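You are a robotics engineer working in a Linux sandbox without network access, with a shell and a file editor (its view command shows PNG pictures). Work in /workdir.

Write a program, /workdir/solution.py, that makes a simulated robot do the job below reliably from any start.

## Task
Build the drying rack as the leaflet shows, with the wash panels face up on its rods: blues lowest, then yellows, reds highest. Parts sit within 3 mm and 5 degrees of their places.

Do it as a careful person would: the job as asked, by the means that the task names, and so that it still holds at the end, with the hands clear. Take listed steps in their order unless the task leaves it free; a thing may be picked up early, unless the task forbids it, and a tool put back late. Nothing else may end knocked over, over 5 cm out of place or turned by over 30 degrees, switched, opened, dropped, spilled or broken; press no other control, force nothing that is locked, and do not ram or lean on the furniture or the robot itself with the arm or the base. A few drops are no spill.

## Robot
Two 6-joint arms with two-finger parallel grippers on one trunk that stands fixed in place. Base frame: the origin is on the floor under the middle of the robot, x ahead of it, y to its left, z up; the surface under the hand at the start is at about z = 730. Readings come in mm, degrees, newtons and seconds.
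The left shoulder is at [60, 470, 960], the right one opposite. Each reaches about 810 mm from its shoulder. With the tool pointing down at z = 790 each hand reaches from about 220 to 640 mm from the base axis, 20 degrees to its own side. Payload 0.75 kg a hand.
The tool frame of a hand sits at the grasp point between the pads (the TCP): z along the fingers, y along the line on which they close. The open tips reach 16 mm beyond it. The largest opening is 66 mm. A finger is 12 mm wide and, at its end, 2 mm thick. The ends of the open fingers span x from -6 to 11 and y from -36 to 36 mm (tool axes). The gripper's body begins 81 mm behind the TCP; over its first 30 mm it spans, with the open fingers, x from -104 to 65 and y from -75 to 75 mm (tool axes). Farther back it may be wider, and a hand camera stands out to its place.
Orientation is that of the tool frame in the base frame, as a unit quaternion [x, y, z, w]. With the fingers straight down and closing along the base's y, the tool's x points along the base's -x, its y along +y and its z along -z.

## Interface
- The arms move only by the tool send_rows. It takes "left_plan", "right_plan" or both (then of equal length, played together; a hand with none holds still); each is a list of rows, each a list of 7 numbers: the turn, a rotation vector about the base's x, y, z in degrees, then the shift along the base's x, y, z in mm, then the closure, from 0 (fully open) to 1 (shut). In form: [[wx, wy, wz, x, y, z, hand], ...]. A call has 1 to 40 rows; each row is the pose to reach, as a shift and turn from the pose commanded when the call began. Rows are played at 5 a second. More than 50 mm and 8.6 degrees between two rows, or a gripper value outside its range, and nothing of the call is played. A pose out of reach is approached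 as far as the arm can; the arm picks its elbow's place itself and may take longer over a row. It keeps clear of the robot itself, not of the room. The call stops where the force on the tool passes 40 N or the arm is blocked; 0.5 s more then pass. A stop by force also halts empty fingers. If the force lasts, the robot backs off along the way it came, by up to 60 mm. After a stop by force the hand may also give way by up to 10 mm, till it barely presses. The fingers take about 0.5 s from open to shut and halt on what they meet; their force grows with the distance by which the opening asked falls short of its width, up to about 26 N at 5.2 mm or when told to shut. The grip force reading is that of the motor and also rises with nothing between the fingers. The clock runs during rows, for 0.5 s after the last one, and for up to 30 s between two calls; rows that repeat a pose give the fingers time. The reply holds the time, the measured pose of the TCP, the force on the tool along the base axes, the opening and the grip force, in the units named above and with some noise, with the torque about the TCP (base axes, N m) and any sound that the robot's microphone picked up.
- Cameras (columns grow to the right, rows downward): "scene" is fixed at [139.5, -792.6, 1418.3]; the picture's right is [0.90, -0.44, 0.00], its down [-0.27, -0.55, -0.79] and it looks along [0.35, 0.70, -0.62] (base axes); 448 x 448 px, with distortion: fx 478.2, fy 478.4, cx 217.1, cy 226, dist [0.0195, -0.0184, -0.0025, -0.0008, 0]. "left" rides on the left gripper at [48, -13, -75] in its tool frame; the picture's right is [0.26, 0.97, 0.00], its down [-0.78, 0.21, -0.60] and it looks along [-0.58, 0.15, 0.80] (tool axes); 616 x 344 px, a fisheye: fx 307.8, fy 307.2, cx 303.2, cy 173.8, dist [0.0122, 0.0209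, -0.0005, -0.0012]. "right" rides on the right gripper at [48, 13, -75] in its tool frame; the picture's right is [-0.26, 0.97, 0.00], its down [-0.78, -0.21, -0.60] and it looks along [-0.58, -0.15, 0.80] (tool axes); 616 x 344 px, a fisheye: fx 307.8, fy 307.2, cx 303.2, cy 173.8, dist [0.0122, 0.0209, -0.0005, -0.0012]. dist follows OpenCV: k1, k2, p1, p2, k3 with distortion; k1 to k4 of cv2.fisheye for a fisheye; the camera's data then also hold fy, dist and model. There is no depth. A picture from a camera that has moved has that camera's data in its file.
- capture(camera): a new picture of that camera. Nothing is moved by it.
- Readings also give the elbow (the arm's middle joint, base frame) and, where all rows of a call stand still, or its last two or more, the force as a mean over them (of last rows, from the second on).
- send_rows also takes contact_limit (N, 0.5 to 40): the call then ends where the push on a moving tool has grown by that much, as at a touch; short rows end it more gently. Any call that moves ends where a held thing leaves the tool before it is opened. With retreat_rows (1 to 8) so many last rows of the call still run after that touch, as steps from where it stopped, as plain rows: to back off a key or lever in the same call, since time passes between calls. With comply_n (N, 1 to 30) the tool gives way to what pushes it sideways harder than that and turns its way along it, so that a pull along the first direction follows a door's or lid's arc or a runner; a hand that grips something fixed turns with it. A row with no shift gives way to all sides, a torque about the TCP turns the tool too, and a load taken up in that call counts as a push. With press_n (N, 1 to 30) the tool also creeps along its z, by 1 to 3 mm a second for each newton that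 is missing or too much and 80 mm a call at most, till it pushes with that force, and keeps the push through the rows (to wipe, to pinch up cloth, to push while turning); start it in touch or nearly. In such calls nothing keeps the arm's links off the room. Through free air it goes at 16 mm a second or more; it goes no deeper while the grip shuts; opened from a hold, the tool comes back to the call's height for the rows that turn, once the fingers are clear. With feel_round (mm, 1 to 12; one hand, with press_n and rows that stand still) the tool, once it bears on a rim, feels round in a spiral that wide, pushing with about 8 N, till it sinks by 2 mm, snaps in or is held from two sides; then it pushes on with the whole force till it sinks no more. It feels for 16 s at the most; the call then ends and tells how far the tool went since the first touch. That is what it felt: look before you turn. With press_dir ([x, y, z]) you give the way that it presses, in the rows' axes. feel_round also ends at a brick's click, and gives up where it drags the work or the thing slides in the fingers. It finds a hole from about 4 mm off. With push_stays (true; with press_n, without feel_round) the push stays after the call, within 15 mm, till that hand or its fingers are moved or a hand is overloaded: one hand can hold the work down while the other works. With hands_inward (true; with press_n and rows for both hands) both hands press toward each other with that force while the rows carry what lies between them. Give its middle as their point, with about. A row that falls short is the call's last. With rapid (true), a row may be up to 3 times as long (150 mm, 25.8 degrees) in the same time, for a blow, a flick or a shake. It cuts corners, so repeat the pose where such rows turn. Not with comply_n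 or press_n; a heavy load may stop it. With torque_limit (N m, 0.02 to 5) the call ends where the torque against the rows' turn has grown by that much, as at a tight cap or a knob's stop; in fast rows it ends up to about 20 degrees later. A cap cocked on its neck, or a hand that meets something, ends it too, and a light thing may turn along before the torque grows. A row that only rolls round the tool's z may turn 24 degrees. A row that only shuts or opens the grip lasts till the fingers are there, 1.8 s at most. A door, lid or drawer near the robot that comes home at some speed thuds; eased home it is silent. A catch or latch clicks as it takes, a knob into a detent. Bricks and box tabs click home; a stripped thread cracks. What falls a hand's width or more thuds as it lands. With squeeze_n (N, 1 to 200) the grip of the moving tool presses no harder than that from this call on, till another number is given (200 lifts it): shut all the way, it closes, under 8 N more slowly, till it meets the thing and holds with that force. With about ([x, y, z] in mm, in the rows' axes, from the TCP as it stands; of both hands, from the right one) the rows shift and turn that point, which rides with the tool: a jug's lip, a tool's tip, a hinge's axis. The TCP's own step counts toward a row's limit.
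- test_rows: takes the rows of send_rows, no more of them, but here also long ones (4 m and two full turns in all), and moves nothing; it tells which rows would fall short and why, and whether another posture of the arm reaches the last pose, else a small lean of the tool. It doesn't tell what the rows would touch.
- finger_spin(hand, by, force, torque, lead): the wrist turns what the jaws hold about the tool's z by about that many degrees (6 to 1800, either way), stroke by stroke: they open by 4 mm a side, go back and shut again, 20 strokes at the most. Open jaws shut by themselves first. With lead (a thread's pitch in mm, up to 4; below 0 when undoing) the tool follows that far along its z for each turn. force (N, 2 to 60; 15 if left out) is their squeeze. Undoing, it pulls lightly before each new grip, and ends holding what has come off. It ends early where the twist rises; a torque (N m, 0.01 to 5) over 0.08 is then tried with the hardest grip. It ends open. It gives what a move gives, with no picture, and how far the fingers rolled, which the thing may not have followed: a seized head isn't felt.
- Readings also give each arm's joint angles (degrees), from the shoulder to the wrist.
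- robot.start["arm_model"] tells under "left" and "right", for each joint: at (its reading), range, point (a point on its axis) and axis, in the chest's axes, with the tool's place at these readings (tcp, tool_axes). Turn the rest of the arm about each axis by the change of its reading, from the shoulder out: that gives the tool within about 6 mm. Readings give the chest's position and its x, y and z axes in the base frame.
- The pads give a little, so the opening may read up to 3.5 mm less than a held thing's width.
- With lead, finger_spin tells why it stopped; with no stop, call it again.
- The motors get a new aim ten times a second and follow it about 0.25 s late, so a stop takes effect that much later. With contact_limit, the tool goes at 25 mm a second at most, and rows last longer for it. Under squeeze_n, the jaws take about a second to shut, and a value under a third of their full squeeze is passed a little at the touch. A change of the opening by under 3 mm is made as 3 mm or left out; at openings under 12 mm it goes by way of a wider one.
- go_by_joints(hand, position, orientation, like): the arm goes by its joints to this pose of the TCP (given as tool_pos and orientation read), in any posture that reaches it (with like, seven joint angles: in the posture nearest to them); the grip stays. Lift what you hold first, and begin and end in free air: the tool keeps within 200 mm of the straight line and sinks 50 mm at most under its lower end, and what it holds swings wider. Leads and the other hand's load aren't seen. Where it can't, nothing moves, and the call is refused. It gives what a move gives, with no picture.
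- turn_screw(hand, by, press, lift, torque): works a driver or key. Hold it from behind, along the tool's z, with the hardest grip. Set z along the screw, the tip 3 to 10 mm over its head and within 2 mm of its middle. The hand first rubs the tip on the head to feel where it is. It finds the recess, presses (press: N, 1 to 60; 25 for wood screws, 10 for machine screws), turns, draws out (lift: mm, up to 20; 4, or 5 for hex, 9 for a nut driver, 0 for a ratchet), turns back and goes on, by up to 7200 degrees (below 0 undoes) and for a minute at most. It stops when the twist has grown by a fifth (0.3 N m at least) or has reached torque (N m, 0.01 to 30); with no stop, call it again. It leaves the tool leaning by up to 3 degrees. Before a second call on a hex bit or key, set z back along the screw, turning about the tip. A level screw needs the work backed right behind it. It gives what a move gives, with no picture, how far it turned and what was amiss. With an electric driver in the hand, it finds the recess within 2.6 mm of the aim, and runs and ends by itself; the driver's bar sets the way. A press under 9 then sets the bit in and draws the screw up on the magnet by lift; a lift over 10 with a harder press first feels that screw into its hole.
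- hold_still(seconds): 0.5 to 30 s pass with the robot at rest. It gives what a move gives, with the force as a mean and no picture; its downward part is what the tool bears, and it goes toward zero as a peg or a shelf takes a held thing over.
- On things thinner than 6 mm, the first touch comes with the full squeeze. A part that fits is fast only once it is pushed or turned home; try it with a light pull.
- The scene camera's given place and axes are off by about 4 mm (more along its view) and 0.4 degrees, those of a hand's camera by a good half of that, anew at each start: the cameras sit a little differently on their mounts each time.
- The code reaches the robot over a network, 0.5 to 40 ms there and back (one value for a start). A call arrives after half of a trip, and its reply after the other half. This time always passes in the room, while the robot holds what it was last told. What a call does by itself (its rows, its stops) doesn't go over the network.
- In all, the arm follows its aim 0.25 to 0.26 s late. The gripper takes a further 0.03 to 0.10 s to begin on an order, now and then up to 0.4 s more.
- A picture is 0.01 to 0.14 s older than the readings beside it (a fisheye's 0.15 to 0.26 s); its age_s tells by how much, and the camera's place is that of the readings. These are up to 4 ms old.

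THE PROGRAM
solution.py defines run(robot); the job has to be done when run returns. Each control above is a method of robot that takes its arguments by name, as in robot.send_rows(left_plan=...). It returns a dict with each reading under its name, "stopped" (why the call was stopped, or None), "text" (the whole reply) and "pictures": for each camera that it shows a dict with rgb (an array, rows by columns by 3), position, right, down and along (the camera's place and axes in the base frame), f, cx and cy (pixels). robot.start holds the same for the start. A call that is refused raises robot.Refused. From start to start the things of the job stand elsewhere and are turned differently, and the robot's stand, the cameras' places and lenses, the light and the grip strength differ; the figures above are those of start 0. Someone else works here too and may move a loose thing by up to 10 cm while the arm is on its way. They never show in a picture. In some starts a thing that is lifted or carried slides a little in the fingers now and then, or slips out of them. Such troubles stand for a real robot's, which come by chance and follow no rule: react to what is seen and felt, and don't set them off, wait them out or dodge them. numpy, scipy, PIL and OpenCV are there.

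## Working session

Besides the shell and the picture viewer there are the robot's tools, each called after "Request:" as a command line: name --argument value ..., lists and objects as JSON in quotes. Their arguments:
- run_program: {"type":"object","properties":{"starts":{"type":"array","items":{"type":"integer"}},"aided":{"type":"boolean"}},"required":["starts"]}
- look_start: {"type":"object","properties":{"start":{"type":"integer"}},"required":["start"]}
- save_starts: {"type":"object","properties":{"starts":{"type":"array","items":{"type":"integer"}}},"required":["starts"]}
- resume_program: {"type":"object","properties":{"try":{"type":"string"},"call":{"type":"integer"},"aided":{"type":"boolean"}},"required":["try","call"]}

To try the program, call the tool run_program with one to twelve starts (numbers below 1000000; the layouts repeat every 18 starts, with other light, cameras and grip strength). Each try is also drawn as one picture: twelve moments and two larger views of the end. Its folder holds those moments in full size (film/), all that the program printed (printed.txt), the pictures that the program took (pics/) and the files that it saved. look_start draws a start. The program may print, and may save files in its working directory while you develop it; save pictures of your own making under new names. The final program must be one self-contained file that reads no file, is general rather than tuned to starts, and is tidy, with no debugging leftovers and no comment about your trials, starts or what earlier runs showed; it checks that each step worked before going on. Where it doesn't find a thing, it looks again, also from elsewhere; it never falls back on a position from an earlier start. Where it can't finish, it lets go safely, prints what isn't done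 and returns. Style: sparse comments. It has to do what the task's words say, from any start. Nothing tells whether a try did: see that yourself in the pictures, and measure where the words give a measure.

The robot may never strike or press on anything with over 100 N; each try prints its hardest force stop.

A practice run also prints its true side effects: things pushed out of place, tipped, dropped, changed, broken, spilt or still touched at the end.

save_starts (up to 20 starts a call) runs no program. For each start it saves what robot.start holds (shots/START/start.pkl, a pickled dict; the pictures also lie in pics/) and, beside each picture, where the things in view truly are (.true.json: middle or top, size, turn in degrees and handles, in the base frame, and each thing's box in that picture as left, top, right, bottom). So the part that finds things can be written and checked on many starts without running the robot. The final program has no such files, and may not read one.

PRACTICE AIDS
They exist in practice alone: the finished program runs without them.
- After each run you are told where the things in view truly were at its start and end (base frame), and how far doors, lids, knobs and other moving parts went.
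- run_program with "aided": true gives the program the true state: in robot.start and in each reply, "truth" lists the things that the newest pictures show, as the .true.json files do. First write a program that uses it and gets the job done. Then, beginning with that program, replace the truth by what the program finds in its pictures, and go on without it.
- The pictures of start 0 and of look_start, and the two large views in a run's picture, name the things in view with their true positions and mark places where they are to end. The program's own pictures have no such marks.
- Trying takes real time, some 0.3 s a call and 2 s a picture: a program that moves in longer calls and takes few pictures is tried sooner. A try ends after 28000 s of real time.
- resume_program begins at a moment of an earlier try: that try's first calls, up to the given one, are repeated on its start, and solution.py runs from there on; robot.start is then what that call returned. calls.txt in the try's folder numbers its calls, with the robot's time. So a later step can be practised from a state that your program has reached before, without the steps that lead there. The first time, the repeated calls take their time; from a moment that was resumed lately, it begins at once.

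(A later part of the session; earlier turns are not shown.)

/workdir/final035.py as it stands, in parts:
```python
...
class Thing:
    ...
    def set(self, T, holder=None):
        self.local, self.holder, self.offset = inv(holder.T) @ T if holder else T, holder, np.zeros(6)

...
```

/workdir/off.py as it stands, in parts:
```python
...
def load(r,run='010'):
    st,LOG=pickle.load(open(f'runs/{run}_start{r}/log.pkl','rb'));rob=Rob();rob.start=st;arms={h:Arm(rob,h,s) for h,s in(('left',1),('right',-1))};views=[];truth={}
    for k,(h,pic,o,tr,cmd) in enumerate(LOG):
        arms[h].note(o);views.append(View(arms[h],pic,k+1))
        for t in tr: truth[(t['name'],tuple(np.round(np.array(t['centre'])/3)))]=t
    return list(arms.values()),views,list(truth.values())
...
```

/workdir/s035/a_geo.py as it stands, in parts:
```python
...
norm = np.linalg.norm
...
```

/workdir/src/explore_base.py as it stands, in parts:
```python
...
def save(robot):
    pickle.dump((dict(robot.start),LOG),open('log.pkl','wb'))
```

View /workdir/v/a.png

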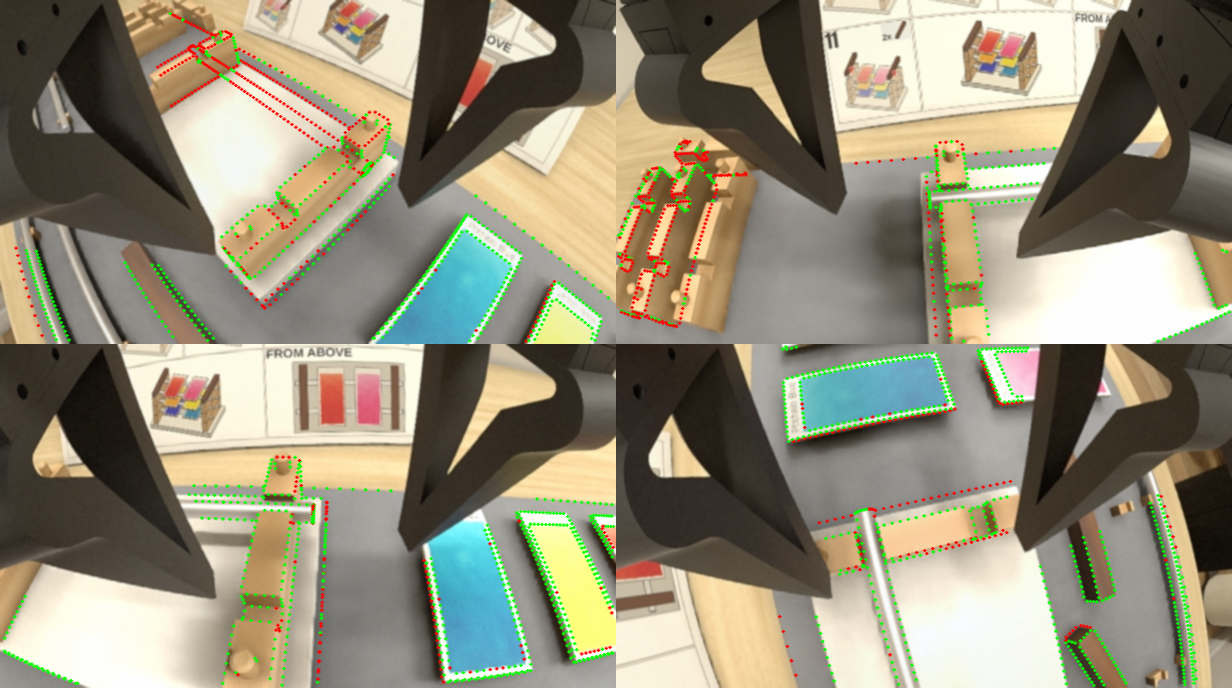

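```bash
cd /workdir && export OMP_NUM_THREADS=1 && cat > t103.py <<'E'
import glob,os,json,sys,numpy as np,re
def unit(v): return v/np.linalg.norm(v)
D={'left':(np.array([48,-13,-75.]),np.array([[.26,.97,0],[-.78,.21,-.6],[-.58,.15,.8]])),'right':(np.array([48,13,-75.]),np.array([[-.26,.97,0],[-.78,-.21,-.6],[-.58,-.15,.8]]))}
for d in sorted(glob.glob(f'runs/{sys.argv[1]}_start*')):
    fs=sorted(glob.glob(d+'/pics/*.json'),key=lambda f:int(os.path.basename(f).split('_')[0]))
    fs=[f for f in fs if 'true' not in f]
    caps=[l.split() for l in open(d+'/calls.txt') if 'capture' in l];fs=fs[len(fs)-len(caps):]
    R=[]
    for f in fs:
        p=json.load(open(f));l,A=D['left' if 'left' in os.path.basename(f) else 'right']
        R.append((np.array(p['position']),unit(unit(A@-l)@np.array([p['right'],p['down'],p['along']]))))
    hits=[];i=26
    while i<len(R)-3:
        r=R[i:i+3];M=[np.eye(3)-np.outer(v,v) for _,v in r];c=[int(x[0]) for x in caps[i:i+3]]
        x=np.linalg.lstsq(sum(M),sum(m@o for m,(o,_) in zip(M,r)),rcond=None)[0]
        res=max(np.linalg.norm(m@(x-o)) for m,(o,_) in zip(M,r));far=[np.linalg.norm(x-o) for o,_ in r]
        if res<17 and min(far)>140 and max(far)<320 and max(np.diff(c))<=3 and min(np.linalg.norm(r[a][0]-r[b][0]) for a,b in((0,1),(1,2),(0,2)))>40:
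            hits.append((c[0],float(caps[i][1])));i+=5
        i+=1
    log=[l.split()[0]+('D' if 'STOPPED' in l else 's') for l in open(d+'/log.txt') if ' search ' in l or 'STOPPED' in l] if os.path.exists(d+'/log.txt') else ''
    print(d[9:],hits,*log)
E
python t103.py 034; python t103.py 035
```

```text
start111 [(404, 843.2), (794, 1747.8)] 399D 402s 789D 792s
start112 [(975, 2016.0), (1245, 2661.7)] 970D 973s 1240D 1243s
start113 [(542, 1110.9), (721, 1496.8), (744, 1549.7)] 537D 540s 716D 719s 739D 742s
start114 []
start115 []
start116 []
start117 []
start119 [(435, 935.5), (513, 1118.7)] 430D 433s 508D 511s
start121 []
start122 [(331, 680.0)]
start123 []
start124 []
start125 [(221, 519.2), (273, 655.4), (415, 968.5)]
start126 [(91, 194.9), (721, 1629.7)]
start127 []
start128 [(855, 1861.8), (991, 2178.8)]
start129 [(445, 975.6)]
start130 [(95, 194.4), (576, 1230.8), (735, 1638.9)]
start131 []
start132 []
start133 []
start134 [(385, 826.8), (768, 1696.7), (888, 1959.2)]
start135 [(148, 306.6), (314, 641.7), (508, 1067.2)]
start136 [(472, 960.2), (664, 1488.2)]
```

```bash
cd /workdir && python - <<'E'
from PIL import Image, ImageDraw
import glob, os
ev={125:[221,273,415],126:[91,721],128:[855,991],129:[445],130:[95,576,735],134:[385,768,888],135:[148,314,508],136:[472,664]}
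T=[]
for k,cs in ev.items():
    d=f'runs/035_start{k}'
    fs=sorted(glob.glob(d+'/pics/*.png'),key=lambda f:int(os.path.basename(f).split('_')[0]))
    caps=[int(l.split()[0]) for l in open(d+'/calls.txt') if 'capture' in l];fs=fs[len(fs)-len(caps):]
    for c in cs:
        i=caps.index(c)
        for j in (i-1,i,i+1):
            im=Image.open(fs[j]).convert('RGB').resize((264,148));D=ImageDraw.Draw(im);D.rectangle((0,0,70,12),fill=0);D.text((2,0),f'{k} c{caps[j]}',fill=(0,255,0));T.append(im)
print(len(T)//3)
W=Image.new('RGB',(264*6+10,148*((len(T)+5)//6)))
for i,t in enumerate(T): W.paste(t,((i%6)*264+10*(i%6>2),(i//6)*148))
W.save('v/a.png')
E
```

```text
19
```

View /workdir/v/a.png

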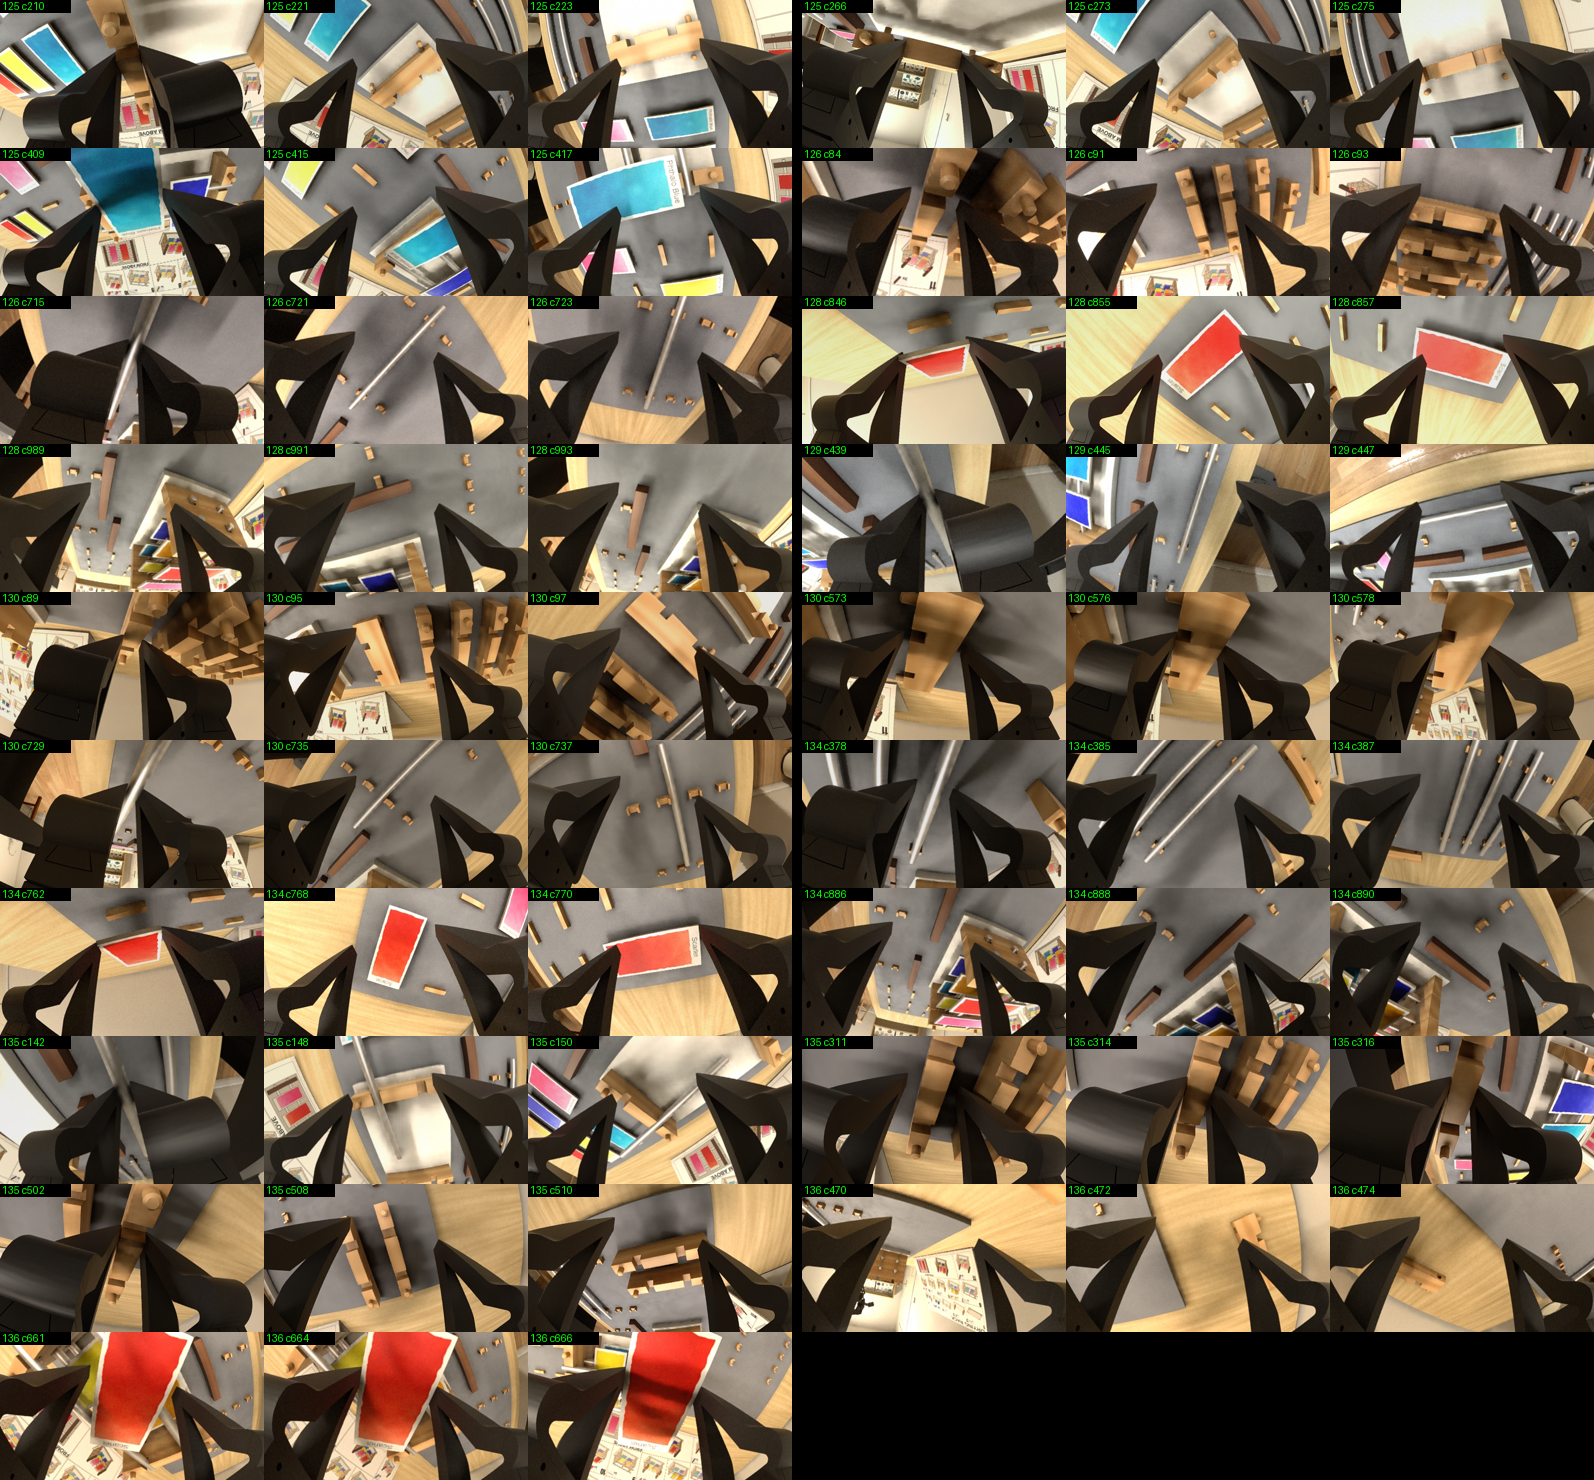

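```bash
cd /workdir && cp final035.py solution.py && cmp solution.py final035.py && echo ok
```

```text
ok
```

Request:
run_program --starts '[137,138,139,141,142,158]'

```text
start 137: the program ran to its end; ended at 1732 s after 796 calls; force stops 0; side effects: none; picture: runs/041_start137/film.png
truly, at the start (base frame, mm): notched side middle [525.0, 170.0, 765.0], turned -90.0 degrees; rack rod middle [300.0, 290.0, 754.0], turned -90.0 degrees; ultramarine wash panel middle [364.0, -280.0, 753.0], turned -90.0 degrees; notched side middle [525.0, 218.0, 765.0], turned -90.0 degrees; rack rod middle [340.0, 290.0, 754.0], turned -90.0 degrees; phthalo blue wash panel middle [516.0, -195.0, 753.0], turned -90.0 degrees; notched side middle [525.0, 266.0, 765.0], turned -90.0 degrees; rack rod middle [380.0, 290.0, 754.0], turned -90.0 degrees; gamboge wash panel middle [364.0, -365.0, 753.0], turned -90.0 degrees; notched side middle [525.0, 314.0, 765.0], turned -90.0 degrees; rack rod middle [420.0, 290.0, 754.0], turned -90.0 degrees; lemon yellow wash panel middle [516.0, -280.0, 753.0], turned -90.0 degrees; notched side middle [525.0, 362.0, 765.0], turned -90.0 degrees; rack rod middle [300.0, 5.0, 754.0], turned -90.0 degrees; scarlet wash panel middle [516.0, -365.0, 753.0], turned -90.0 degrees; notched side middle [527.0, 433.0, 765.0], turned -130.0 degrees
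truly, at the end (base frame, mm): notched side middle [505.0, 95.0, 783.0], turned -90.0 degrees; rack rod middle [533.0, 5.0, 862.0], turned 90.0 degrees; ultramarine wash panel middle [505.0, 39.0, 797.0], turned -90.0 degrees; notched side middle [505.0, -85.0, 783.0], turned 90.0 degrees; rack rod middle [476.0, 4.0, 862.0], turned -90.0 degrees; phthalo blue wash panel middle [504.0, -31.0, 797.0], turned -90.0 degrees; notched side middle [505.0, -85.0, 819.0], turned 90.0 degrees; rack rod middle [476.0, 4.0, 826.0], turned -90.0 degrees; gamboge wash panel middle [507.0, 39.0, 833.0], turned -91.0 degrees; notched side middle [505.0, -85.0, 855.0], turned 90.0 degrees; rack rod middle [533.0, 4.0, 826.0], turned -90.0 degrees; lemon yellow wash panel middle [506.0, -32.0, 833.0], turned -90.0 degrees; notched side middle [505.0, 95.0, 855.0], turned -90.0 degrees; rack rod middle [477.0, 4.0, 790.0], turned -90.0 degrees; scarlet wash panel middle [506.0, 40.0, 869.0], turned -90.0 degrees; notched side middle [505.0, 95.0, 819.0], turned -90.0 degrees

start 138: the program ran to its end; ended at 1695 s after 801 calls; force stops 0; side effects: none; picture: runs/041_start138/film.png
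truly, at the start (base frame, mm): notched side middle [575.0, 170.0, 765.0], turned -90.0 degrees; rack rod middle [350.0, 290.0, 754.0], turned -90.0 degrees; ultramarine wash panel middle [414.0, -280.0, 753.0], turned -90.0 degrees; notched side middle [610.0, 215.0, 765.0], turned 78.0 degrees; rack rod middle [390.0, 290.0, 754.0], turned -90.0 degrees; phthalo blue wash panel middle [566.0, -195.0, 753.0], turned -90.0 degrees; notched side middle [575.0, 266.0, 765.0], turned -90.0 degrees; rack rod middle [430.0, 290.0, 754.0], turned -90.0 degrees; gamboge wash panel middle [414.0, -365.0, 753.0], turned -90.0 degrees; notched side middle [425.0, 426.0, 765.0], turned 98.0 degrees; rack rod middle [470.0, 290.0, 754.0], turned -90.0 degrees; lemon yellow wash panel middle [566.0, -280.0, 753.0], turned -90.0 degrees; notched side middle [575.0, 362.0, 765.0], turned -90.0 degrees; rack rod middle [350.0, 5.0, 754.0], turned -90.0 degrees; scarlet wash panel middle [566.0, -365.0, 753.0], turned -90.0 degrees; notched side middle [576.0, 431.0, 765.0], turned 124.0 degrees
truly, at the end (base frame, mm): notched side middle [555.0, 95.0, 783.0], turned -90.0 degrees; rack rod middle [583.0, 5.0, 826.0], turned 90.0 degrees; ultramarine wash panel middle [556.0, 41.0, 797.0], turned -90.0 degrees; notched side middle [555.0, -85.0, 783.0], turned -90.0 degrees; rack rod middle [584.0, 5.0, 862.0], turned 90.0 degrees; phthalo blue wash panel middle [556.0, -31.0, 797.0], turned -90.0 degrees; notched side middle [555.0, 95.0, 819.0], turned -90.0 degrees; rack rod middle [528.0, 4.0, 862.0], turned -90.0 degrees; gamboge wash panel middle [557.0, 40.0, 833.0], turned -91.0 degrees; notched side middle [556.0, -85.0, 855.0], turned -90.0 degrees; rack rod middle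 [527.0, 4.0, 826.0], turned -90.0 degrees; lemon yellow wash panel middle [555.0, -32.0, 833.0], turned -90.0 degrees; notched side middle [556.0, -85.0, 819.0], turned 90.0 degrees; rack rod middle [528.0, 6.0, 790.0], turned -90.0 degrees; scarlet wash panel middle [555.0, 42.0, 869.0], turned -90.0 degrees; notched side middle [555.0, 95.0, 855.0], turned 90.0 degrees

start 139: the program ran to its end; ended at 2149 s after 994 calls; force stops 0; side effects: none; picture: runs/041_start139/film.png
truly, at the start (base frame, mm): notched side middle [525.0, 170.0, 765.0], turned -90.0 degrees; rack rod middle [299.0, 290.0, 754.0], turned -90.0 degrees; ultramarine wash panel middle [364.0, -280.0, 753.0], turned -90.0 degrees; notched side middle [525.0, 218.0, 765.0], turned -90.0 degrees; rack rod middle [339.0, 290.0, 754.0], turned -90.0 degrees; phthalo blue wash panel middle [516.0, -195.0, 753.0], turned -90.0 degrees; notched side middle [525.0, 266.0, 765.0], turned -90.0 degrees; rack rod middle [379.0, 290.0, 754.0], turned -90.0 degrees; gamboge wash panel middle [364.0, -365.0, 753.0], turned -90.0 degrees; notched side middle [505.0, 327.0, 765.0], turned 91.0 degrees; rack rod middle [419.0, 290.0, 754.0], turned -90.0 degrees; lemon yellow wash panel middle [516.0, -280.0, 753.0], turned -90.0 degrees; notched side middle [523.0, 475.0, 738.0], turned 179.0 degrees; rack rod middle [300.0, 5.0, 754.0], turned -90.0 degrees; scarlet wash panel middle [516.0, -365.0, 753.0], turned -90.0 degrees; notched side middle [525.0, 410.0, 765.0], turned -90.0 degrees
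truly, at the end (base frame, mm): notched side middle [505.0, 95.0, 783.0], turned -90.0 degrees; rack rod middle [533.0, 6.0, 862.0], turned 90.0 degrees; ultramarine wash panel middle [505.0, 41.0, 797.0], turned -90.0 degrees; notched side middle [505.0, -85.0, 783.0], turned 90.0 degrees; rack rod middle [476.0, 6.0, 862.0], turned -90.0 degrees; phthalo blue wash panel middle [505.0, -32.0, 797.0], turned -90.0 degrees; notched side middle [504.0, 96.0, 819.0], turned -90.0 degrees; rack rod middle [476.0, 4.0, 826.0], turned -90.0 degrees; gamboge wash panel middle [507.0, 41.0, 833.0], turned -90.0 degrees; notched side middle [504.0, 96.0, 855.0], turned 90.0 degrees; rack rod middle [533.0, 4.0, 826.0], turned -90.0 degrees; lemon yellow wash panel middle [505.0, -31.0, 833.0], turned -90.0 degrees; notched side middle [505.0, -85.0, 855.0], turned 90.0 degrees; rack rod middle [477.0, 4.0, 790.0], turned -90.0 degrees; scarlet wash panel middle [506.0, 41.0, 869.0], turned -90.0 degrees; notched side middle [505.0, -85.0, 819.0], turned 90.0 degrees

start 141: the program ran to its end; ended at 2812 s after 1308 calls; force stops 0; side effects: none; picture: runs/041_start141/film.png
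truly, at the start (base frame, mm): notched side middle [575.0, 220.0, 765.0], turned -90.0 degrees; rack rod middle [350.0, 340.0, 754.0], turned -90.0 degrees; ultramarine wash panel middle [414.0, -230.0, 753.0], turned -90.0 degrees; notched side middle [575.0, 268.0, 765.0], turned -90.0 degrees; rack rod middle [390.0, 340.0, 754.0], turned -90.0 degrees; phthalo blue wash panel middle [566.0, -145.0, 753.0], turned -90.0 degrees; notched side middle [575.0, 316.0, 765.0], turned -90.0 degrees; rack rod middle [430.0, 340.0, 754.0], turned -90.0 degrees; gamboge wash panel middle [414.0, -315.0, 753.0], turned -90.0 degrees; notched side middle [575.0, 364.0, 765.0], turned -90.0 degrees; rack rod middle [470.0, 340.0, 754.0], turned -90.0 degrees; lemon yellow wash panel middle [566.0, -230.0, 753.0], turned -90.0 degrees; notched side middle [575.0, 412.0, 765.0], turned -90.0 degrees; rack rod middle [350.0, 55.0, 754.0], turned -90.0 degrees; scarlet wash panel middle [566.0, -315.0, 753.0], turned -90.0 degrees; notched side middle [575.0, 460.0, 765.0], turned -90.0 degrees
truly, at the end (base frame, mm): notched side middle [555.0, 145.0, 783.0], turned -90.0 degrees; rack rod middle [527.0, 57.0, 826.0], turned -90.0 degrees; ultramarine wash panel middle [557.0, 92.0, 797.0], turned -90.0 degrees; notched side middle [556.0, -35.0, 783.0], turned -90.0 degrees; rack rod middle [582.0, 55.0, 862.0], turned 90.0 degrees; phthalo blue wash panel middle [556.0, 19.0, 797.0], turned -90.0 degrees; notched side middle [554.0, 145.0, 819.0], turned -90.0 degrees; rack rod middle [526.0, 54.0, 862.0], turned -90.0 degrees; gamboge wash panel middle [556.0, 92.0, 833.0], turned -90.0 degrees; notched side middle [555.0, -35.0, 819.0], turned -90.0 degrees; rack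 rod middle [582.0, 56.0, 826.0], turned -90.0 degrees; lemon yellow wash panel middle [556.0, 19.0, 833.0], turned -91.0 degrees; notched side middle [554.0, 145.0, 855.0], turned -90.0 degrees; rack rod middle [527.0, 55.0, 790.0], turned -90.0 degrees; scarlet wash panel middle [555.0, 90.0, 869.0], turned -90.0 degrees; notched side middle [555.0, -35.0, 855.0], turned -90.0 degrees

start 142: the program ran to its end; ended at 2791 s after 1231 calls; force stops 0; side effects: none; picture: runs/041_start142/film.png
truly, at the start (base frame, mm): notched side middle [625.0, 120.0, 765.0], turned -90.0 degrees; rack rod middle [399.0, 240.0, 754.0], turned -90.0 degrees; ultramarine wash panel middle [464.0, -330.0, 753.0], turned -90.0 degrees; notched side middle [625.0, 168.0, 765.0], turned -90.0 degrees; rack rod middle [439.0, 240.0, 754.0], turned -90.0 degrees; phthalo blue wash panel middle [616.0, -245.0, 753.0], turned -90.0 degrees; notched side middle [633.0, 214.0, 765.0], turned 86.0 degrees; rack rod middle [479.0, 240.0, 754.0], turned -90.0 degrees; gamboge wash panel middle [464.0, -415.0, 753.0], turned -90.0 degrees; notched side middle [625.0, 264.0, 765.0], turned -90.0 degrees; rack rod middle [519.0, 240.0, 754.0], turned -90.0 degrees; lemon yellow wash panel middle [616.0, -330.0, 753.0], turned -90.0 degrees; notched side middle [625.0, 312.0, 765.0], turned -90.0 degrees; rack rod middle [400.0, -45.0, 754.0], turned -90.0 degrees; scarlet wash panel middle [616.0, -415.0, 753.0], turned -90.0 degrees; notched side middle [625.0, 360.0, 765.0], turned -90.0 degrees
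truly, at the end (base frame, mm): notched side middle [606.0, 45.0, 783.0], turned -90.0 degrees; rack rod middle [576.0, -46.0, 862.0], turned 90.0 degrees; ultramarine wash panel middle [606.0, -9.0, 797.0], turned -90.0 degrees; notched side middle [605.0, -135.0, 783.0], turned 90.0 degrees; rack rod middle [577.0, -45.0, 826.0], turned -90.0 degrees; phthalo blue wash panel middle [606.0, -81.0, 797.0], turned -90.0 degrees; notched side middle [606.0, 46.0, 819.0], turned 90.0 degrees; rack rod middle [632.0, -44.0, 862.0], turned -90.0 degrees; gamboge wash panel middle [605.0, -11.0, 833.0], turned -90.0 degrees; notched side middle [606.0, 46.0, 855.0], turned -90.0 degrees; rack rod middle [633.0, -44.0, 826.0], turned -90.0 degrees; lemon yellow wash panel middle [605.0, -81.0, 833.0], turned -90.0 degrees; notched side middle [604.0, -135.0, 855.0], turned 90.0 degrees; rack rod middle [577.0, -45.0, 790.0], turned -90.0 degrees; scarlet wash panel middle [606.0, -10.0, 869.0], turned -90.0 degrees; notched side middle [604.0, -135.0, 819.0], turned 90.0 degrees

start 158: the program ran to its end; ended at 2749 s after 1245 calls; force stops 0; side effects: none; picture: runs/041_start158/film.png
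truly, at the start (base frame, mm): notched side middle [575.0, 220.0, 765.0], turned -90.0 degrees; rack rod middle [350.0, 340.0, 754.0], turned -90.0 degrees; ultramarine wash panel middle [414.0, -230.0, 753.0], turned -90.0 degrees; notched side middle [575.0, 268.0, 765.0], turned -90.0 degrees; rack rod middle [390.0, 340.0, 754.0], turned -90.0 degrees; phthalo blue wash panel middle [566.0, -145.0, 753.0], turned -90.0 degrees; notched side middle [575.0, 316.0, 765.0], turned -90.0 degrees; rack rod middle [430.0, 340.0, 754.0], turned -90.0 degrees; gamboge wash panel middle [414.0, -315.0, 753.0], turned -90.0 degrees; notched side middle [575.0, 364.0, 765.0], turned -90.0 degrees; rack rod middle [470.0, 340.0, 754.0], turned -90.0 degrees; lemon yellow wash panel middle [566.0, -230.0, 753.0], turned -90.0 degrees; notched side middle [510.0, 520.0, 738.0], turned 89.0 degrees; rack rod middle [350.0, 55.0, 754.0], turned -90.0 degrees; scarlet wash panel middle [566.0, -315.0, 753.0], turned -90.0 degrees; notched side middle [575.0, 460.0, 765.0], turned -90.0 degrees
truly, at the end (base frame, mm): notched side middle [554.0, 146.0, 783.0], turned -90.0 degrees; rack rod middle [581.0, 57.0, 862.0], turned 90.0 degrees; ultramarine wash panel middle [556.0, 92.0, 797.0], turned -90.0 degrees; notched side middle [555.0, -35.0, 783.0], turned 90.0 degrees; rack rod middle [526.0, 56.0, 862.0], turned -90.0 degrees; phthalo blue wash panel middle [554.0, 20.0, 797.0], turned -90.0 degrees; notched side middle [555.0, -35.0, 819.0], turned 90.0 degrees; rack rod middle [526.0, 55.0, 826.0], turned -90.0 degrees; gamboge wash panel middle [556.0, 90.0, 833.0], turned -90.0 degrees; notched side middle [553.0, 146.0, 855.0], turned -90.0 degrees; rack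 rod middle [582.0, 55.0, 826.0], turned -90.0 degrees; lemon yellow wash panel middle [554.0, 20.0, 833.0], turned -90.0 degrees; notched side middle [554.0, -35.0, 855.0], turned 90.0 degrees; rack rod middle [527.0, 56.0, 790.0], turned -90.0 degrees; scarlet wash panel middle [555.0, 92.0, 869.0], turned -90.0 degrees; notched side middle [554.0, 146.0, 819.0], turned -90.0 degrees
```

```bash
cd /workdir && export OMP_NUM_THREADS=1; cmp solution.py final035.py && echo same; cat runs/041_start*/printed.txt | head; python t103.py 041; python - <<'E'
import numpy as np
from PIL import Image, ImageDraw
import glob, os
E={137:((505,5),"505,95,783 533,5,862 505,39,797 505,-85,783 476,4,862 504,-31,797 505,-85,819 476,4,826 507,39,833 505,-85,855 533,4,826 506,-32,833 505,95,855 477,4,790 506,40,869 505,95,819"),
138:((555,5),"555,95,783 583,5,826 556,41,797 555,-85,783 584,5,862 556,-31,797 555,95,819 528,4,862 557,40,833 556,-85,855 527,4,826 555,-32,833 556,-85,819 528,6,790 555,42,869 555,95,855"),
139:((505,5),"505,95,783 533,6,862 505,41,797 505,-85,783 476,6,862 505,-32,797 504,96,819 476,4,826 507,41,833 504,96,855 533,4,826 505,-31,833 505,-85,855 477,4,790 506,41,869 505,-85,819"),
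141:((555,55),"555,145,783 527,57,826 557,92,797 556,-35,783 582,55,862 556,19,797 554,145,819 526,54,862 556,92,833 555,-35,819 582,56,826 556,19,833 554,145,855 527,55,790 555,90,869 555,-35,855"),
142:((605,-45),"606,45,783 576,-46,862 606,-9,797 605,-135,783 577,-45,826 606,-81,797 606,46,819 632,-44,862 605,-11,833 606,46,855 633,-44,826 605,-81,833 604,-135,855 577,-45,790 606,-10,869 604,-135,819"),
158:((555,55),"554,146,783 581,57,862 556,92,797 555,-35,783 526,56,862 554,20,797 555,-35,819 526,55,826 556,90,833 553,146,855 582,55,826 554,20,833 554,-35,855 527,56,790 555,92,869 554,146,819")}
P=np.array([(x,y,z+36*l) for l in range(3) for x,y,z in((0,90,783),(0,-90,783),(28,0,790),(-28,0,790),(0,36,797),(0,-36,797))])
for k,(b,s) in E.items():
    p=np.array([[float(v) for v in t.split(',')] for t in s.split()])-[*b,0]
    d=np.linalg.norm(p[:,None]-P,axis=2);print(k,'worst',d.min(1).max().round(1),'distinct places',len(set(d.argmin(1))))
W=Image.new('RGB',(462*2+344,258*6))
for i,k in enumerate(E):
    for j,arm in enumerate(('left','right')):
        f=sorted(glob.glob(f'runs/041_start{k}/pics/*_{arm}.png'),key=lambda f:int(os.path.basename(f).split('_')[0]))[-1]
        im=Image.open(f).convert('RGB').resize((462,258));ImageDraw.Draw(im).text((5,5),f'{k} {arm}',fill=(0,255,0));W.paste(im,(462*j,258*i))
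    W.paste(Image.open(glob.glob(f'runs/041_start{k}/film/11_*.png')[0]).convert('RGB').crop((120,40,520,340)).resize((344,258)),(924,258*i))
W.save('v/end0.png')
E
```

```text
same
start137 [(311, 652.8), (521, 1121.3)]
start138 []
start139 [(551, 1166.7), (726, 1555.2), (804, 1753.2)]
start141 [(408, 858.5), (422, 906.3), (1099, 2363.2), (1208, 2621.8)]
start142 [(150, 305.0), (315, 706.2), (845, 1883.7), (867, 1943.1)]
start158 [(327, 687.3), (714, 1508.4), (840, 1789.8), (1044, 2303.8)]
137 worst 2.8 distinct places 16
138 worst 2.2 distinct places 16
139 worst 2.0 distinct places 16
141 worst 2.2 distinct places 16
142 worst 2.0 distinct places 16
158 worst 2.8 distinct places 16
```

View /workdir/v/end0.png

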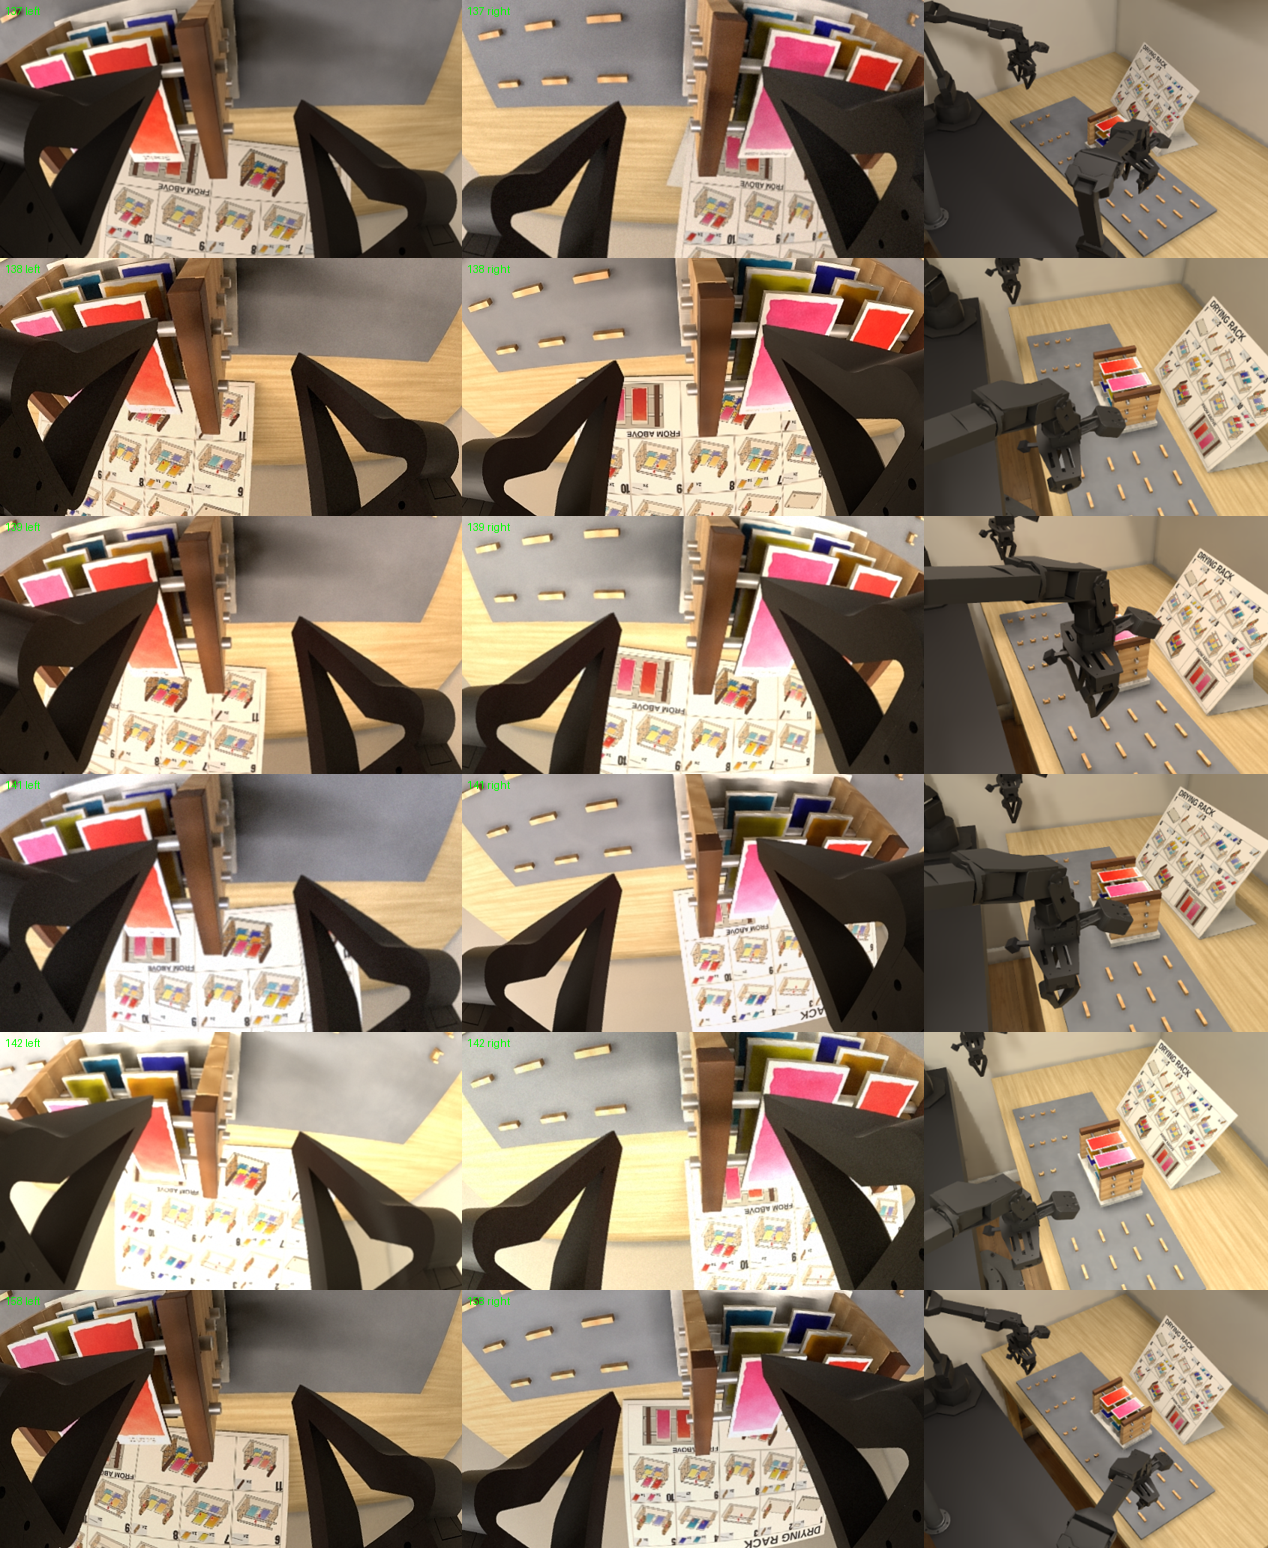

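```bash
cd /workdir; python - <<'E'
from PIL import Image, ImageDraw
import glob, os
ev={137:[311,521],139:[551,726,804],141:[408,422,1099,1208],142:[150,315,845,867],158:[327,714,840,1044]}
T=[]
for k,cs in ev.items():
    d=f'runs/041_start{k}'
    fs=sorted(glob.glob(d+'/pics/*.png'),key=lambda f:int(os.path.basename(f).split('_')[0]))
    caps=[int(l.split()[0]) for l in open(d+'/calls.txt') if 'capture' in l];fs=fs[len(fs)-len(caps):]
    for c in cs:
        i=caps.index(c)
        for j in (i-1,i,i+1):
            im=Image.open(fs[j]).convert('RGB').resize((240,134));D=ImageDraw.Draw(im);D.rectangle((0,0,70,12),fill=0);D.text((2,0),f'{k} c{caps[j]}',fill=(0,255,0));T.append(im)
W=Image.new('RGB',(240*6+10,134*((len(T)+5)//6)))
for i,t in enumerate(T): W.paste(t,((i%6)*240+10*(i%6>2),(i//6)*134))
W.save('v/a.png')
E
grep -c "# dev\|pickle\|open(" solution.py; python -c "compile(open('solution.py').read(),'s','exec')" && echo compiles
```

```text
0
compiles
```

View /workdir/v/a.png

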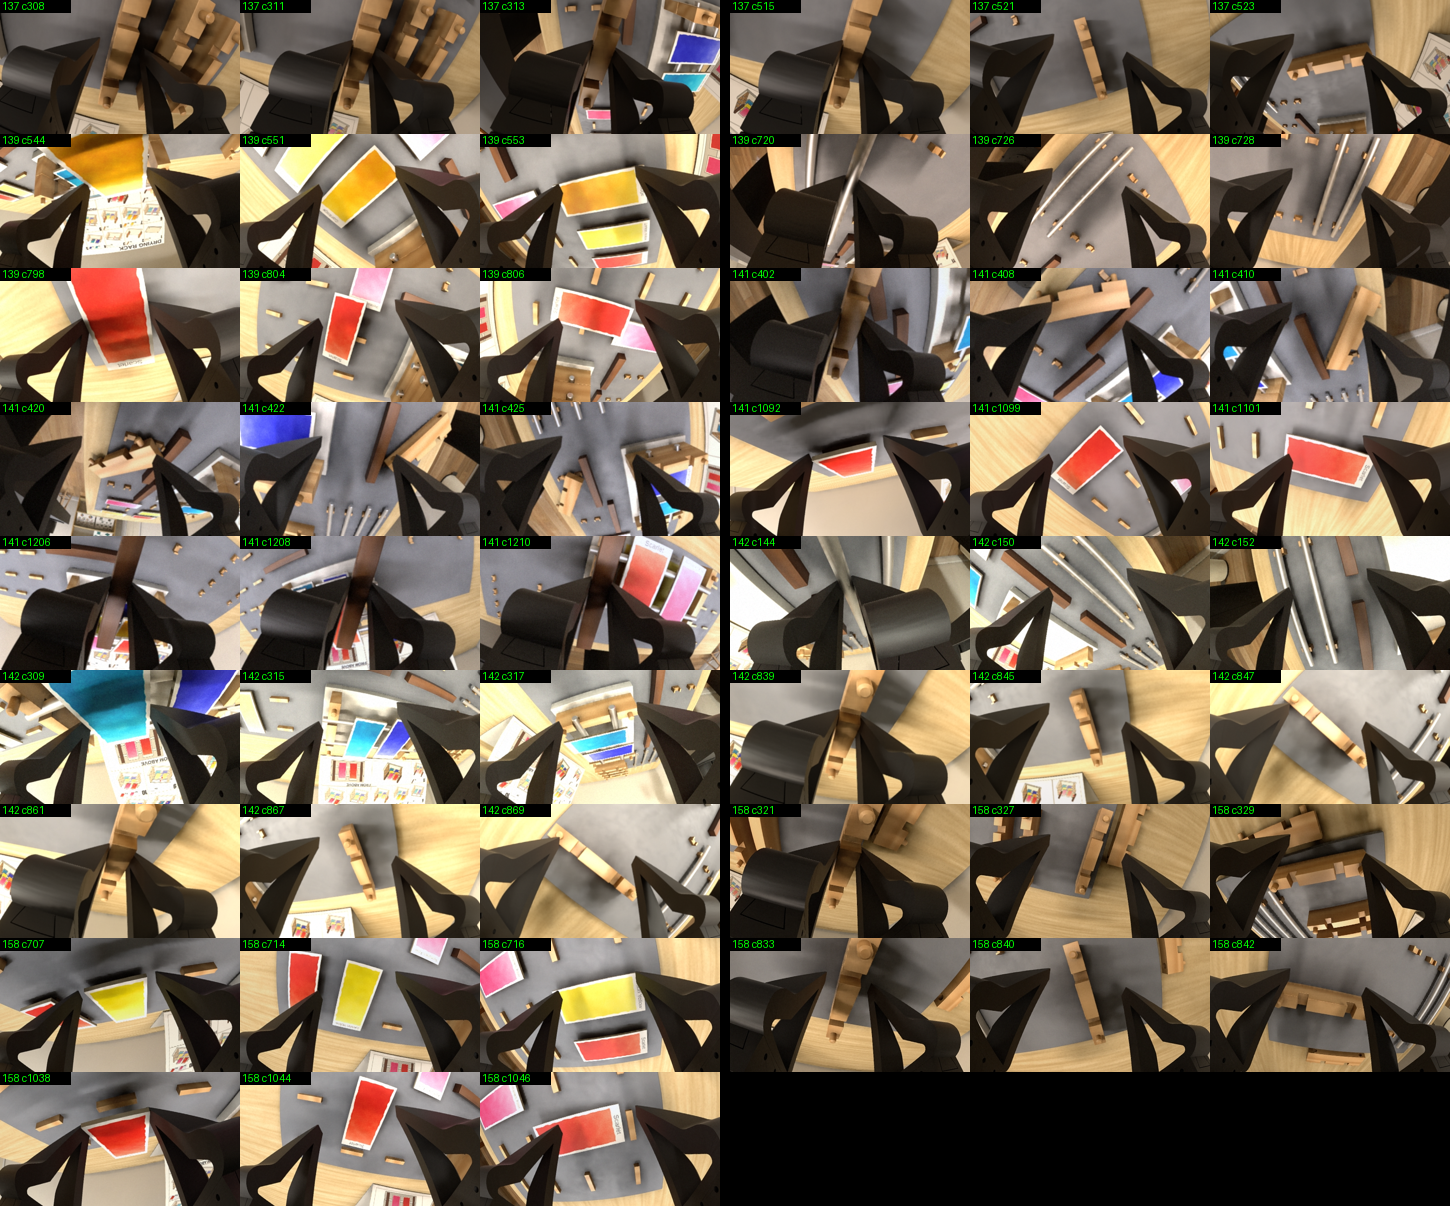

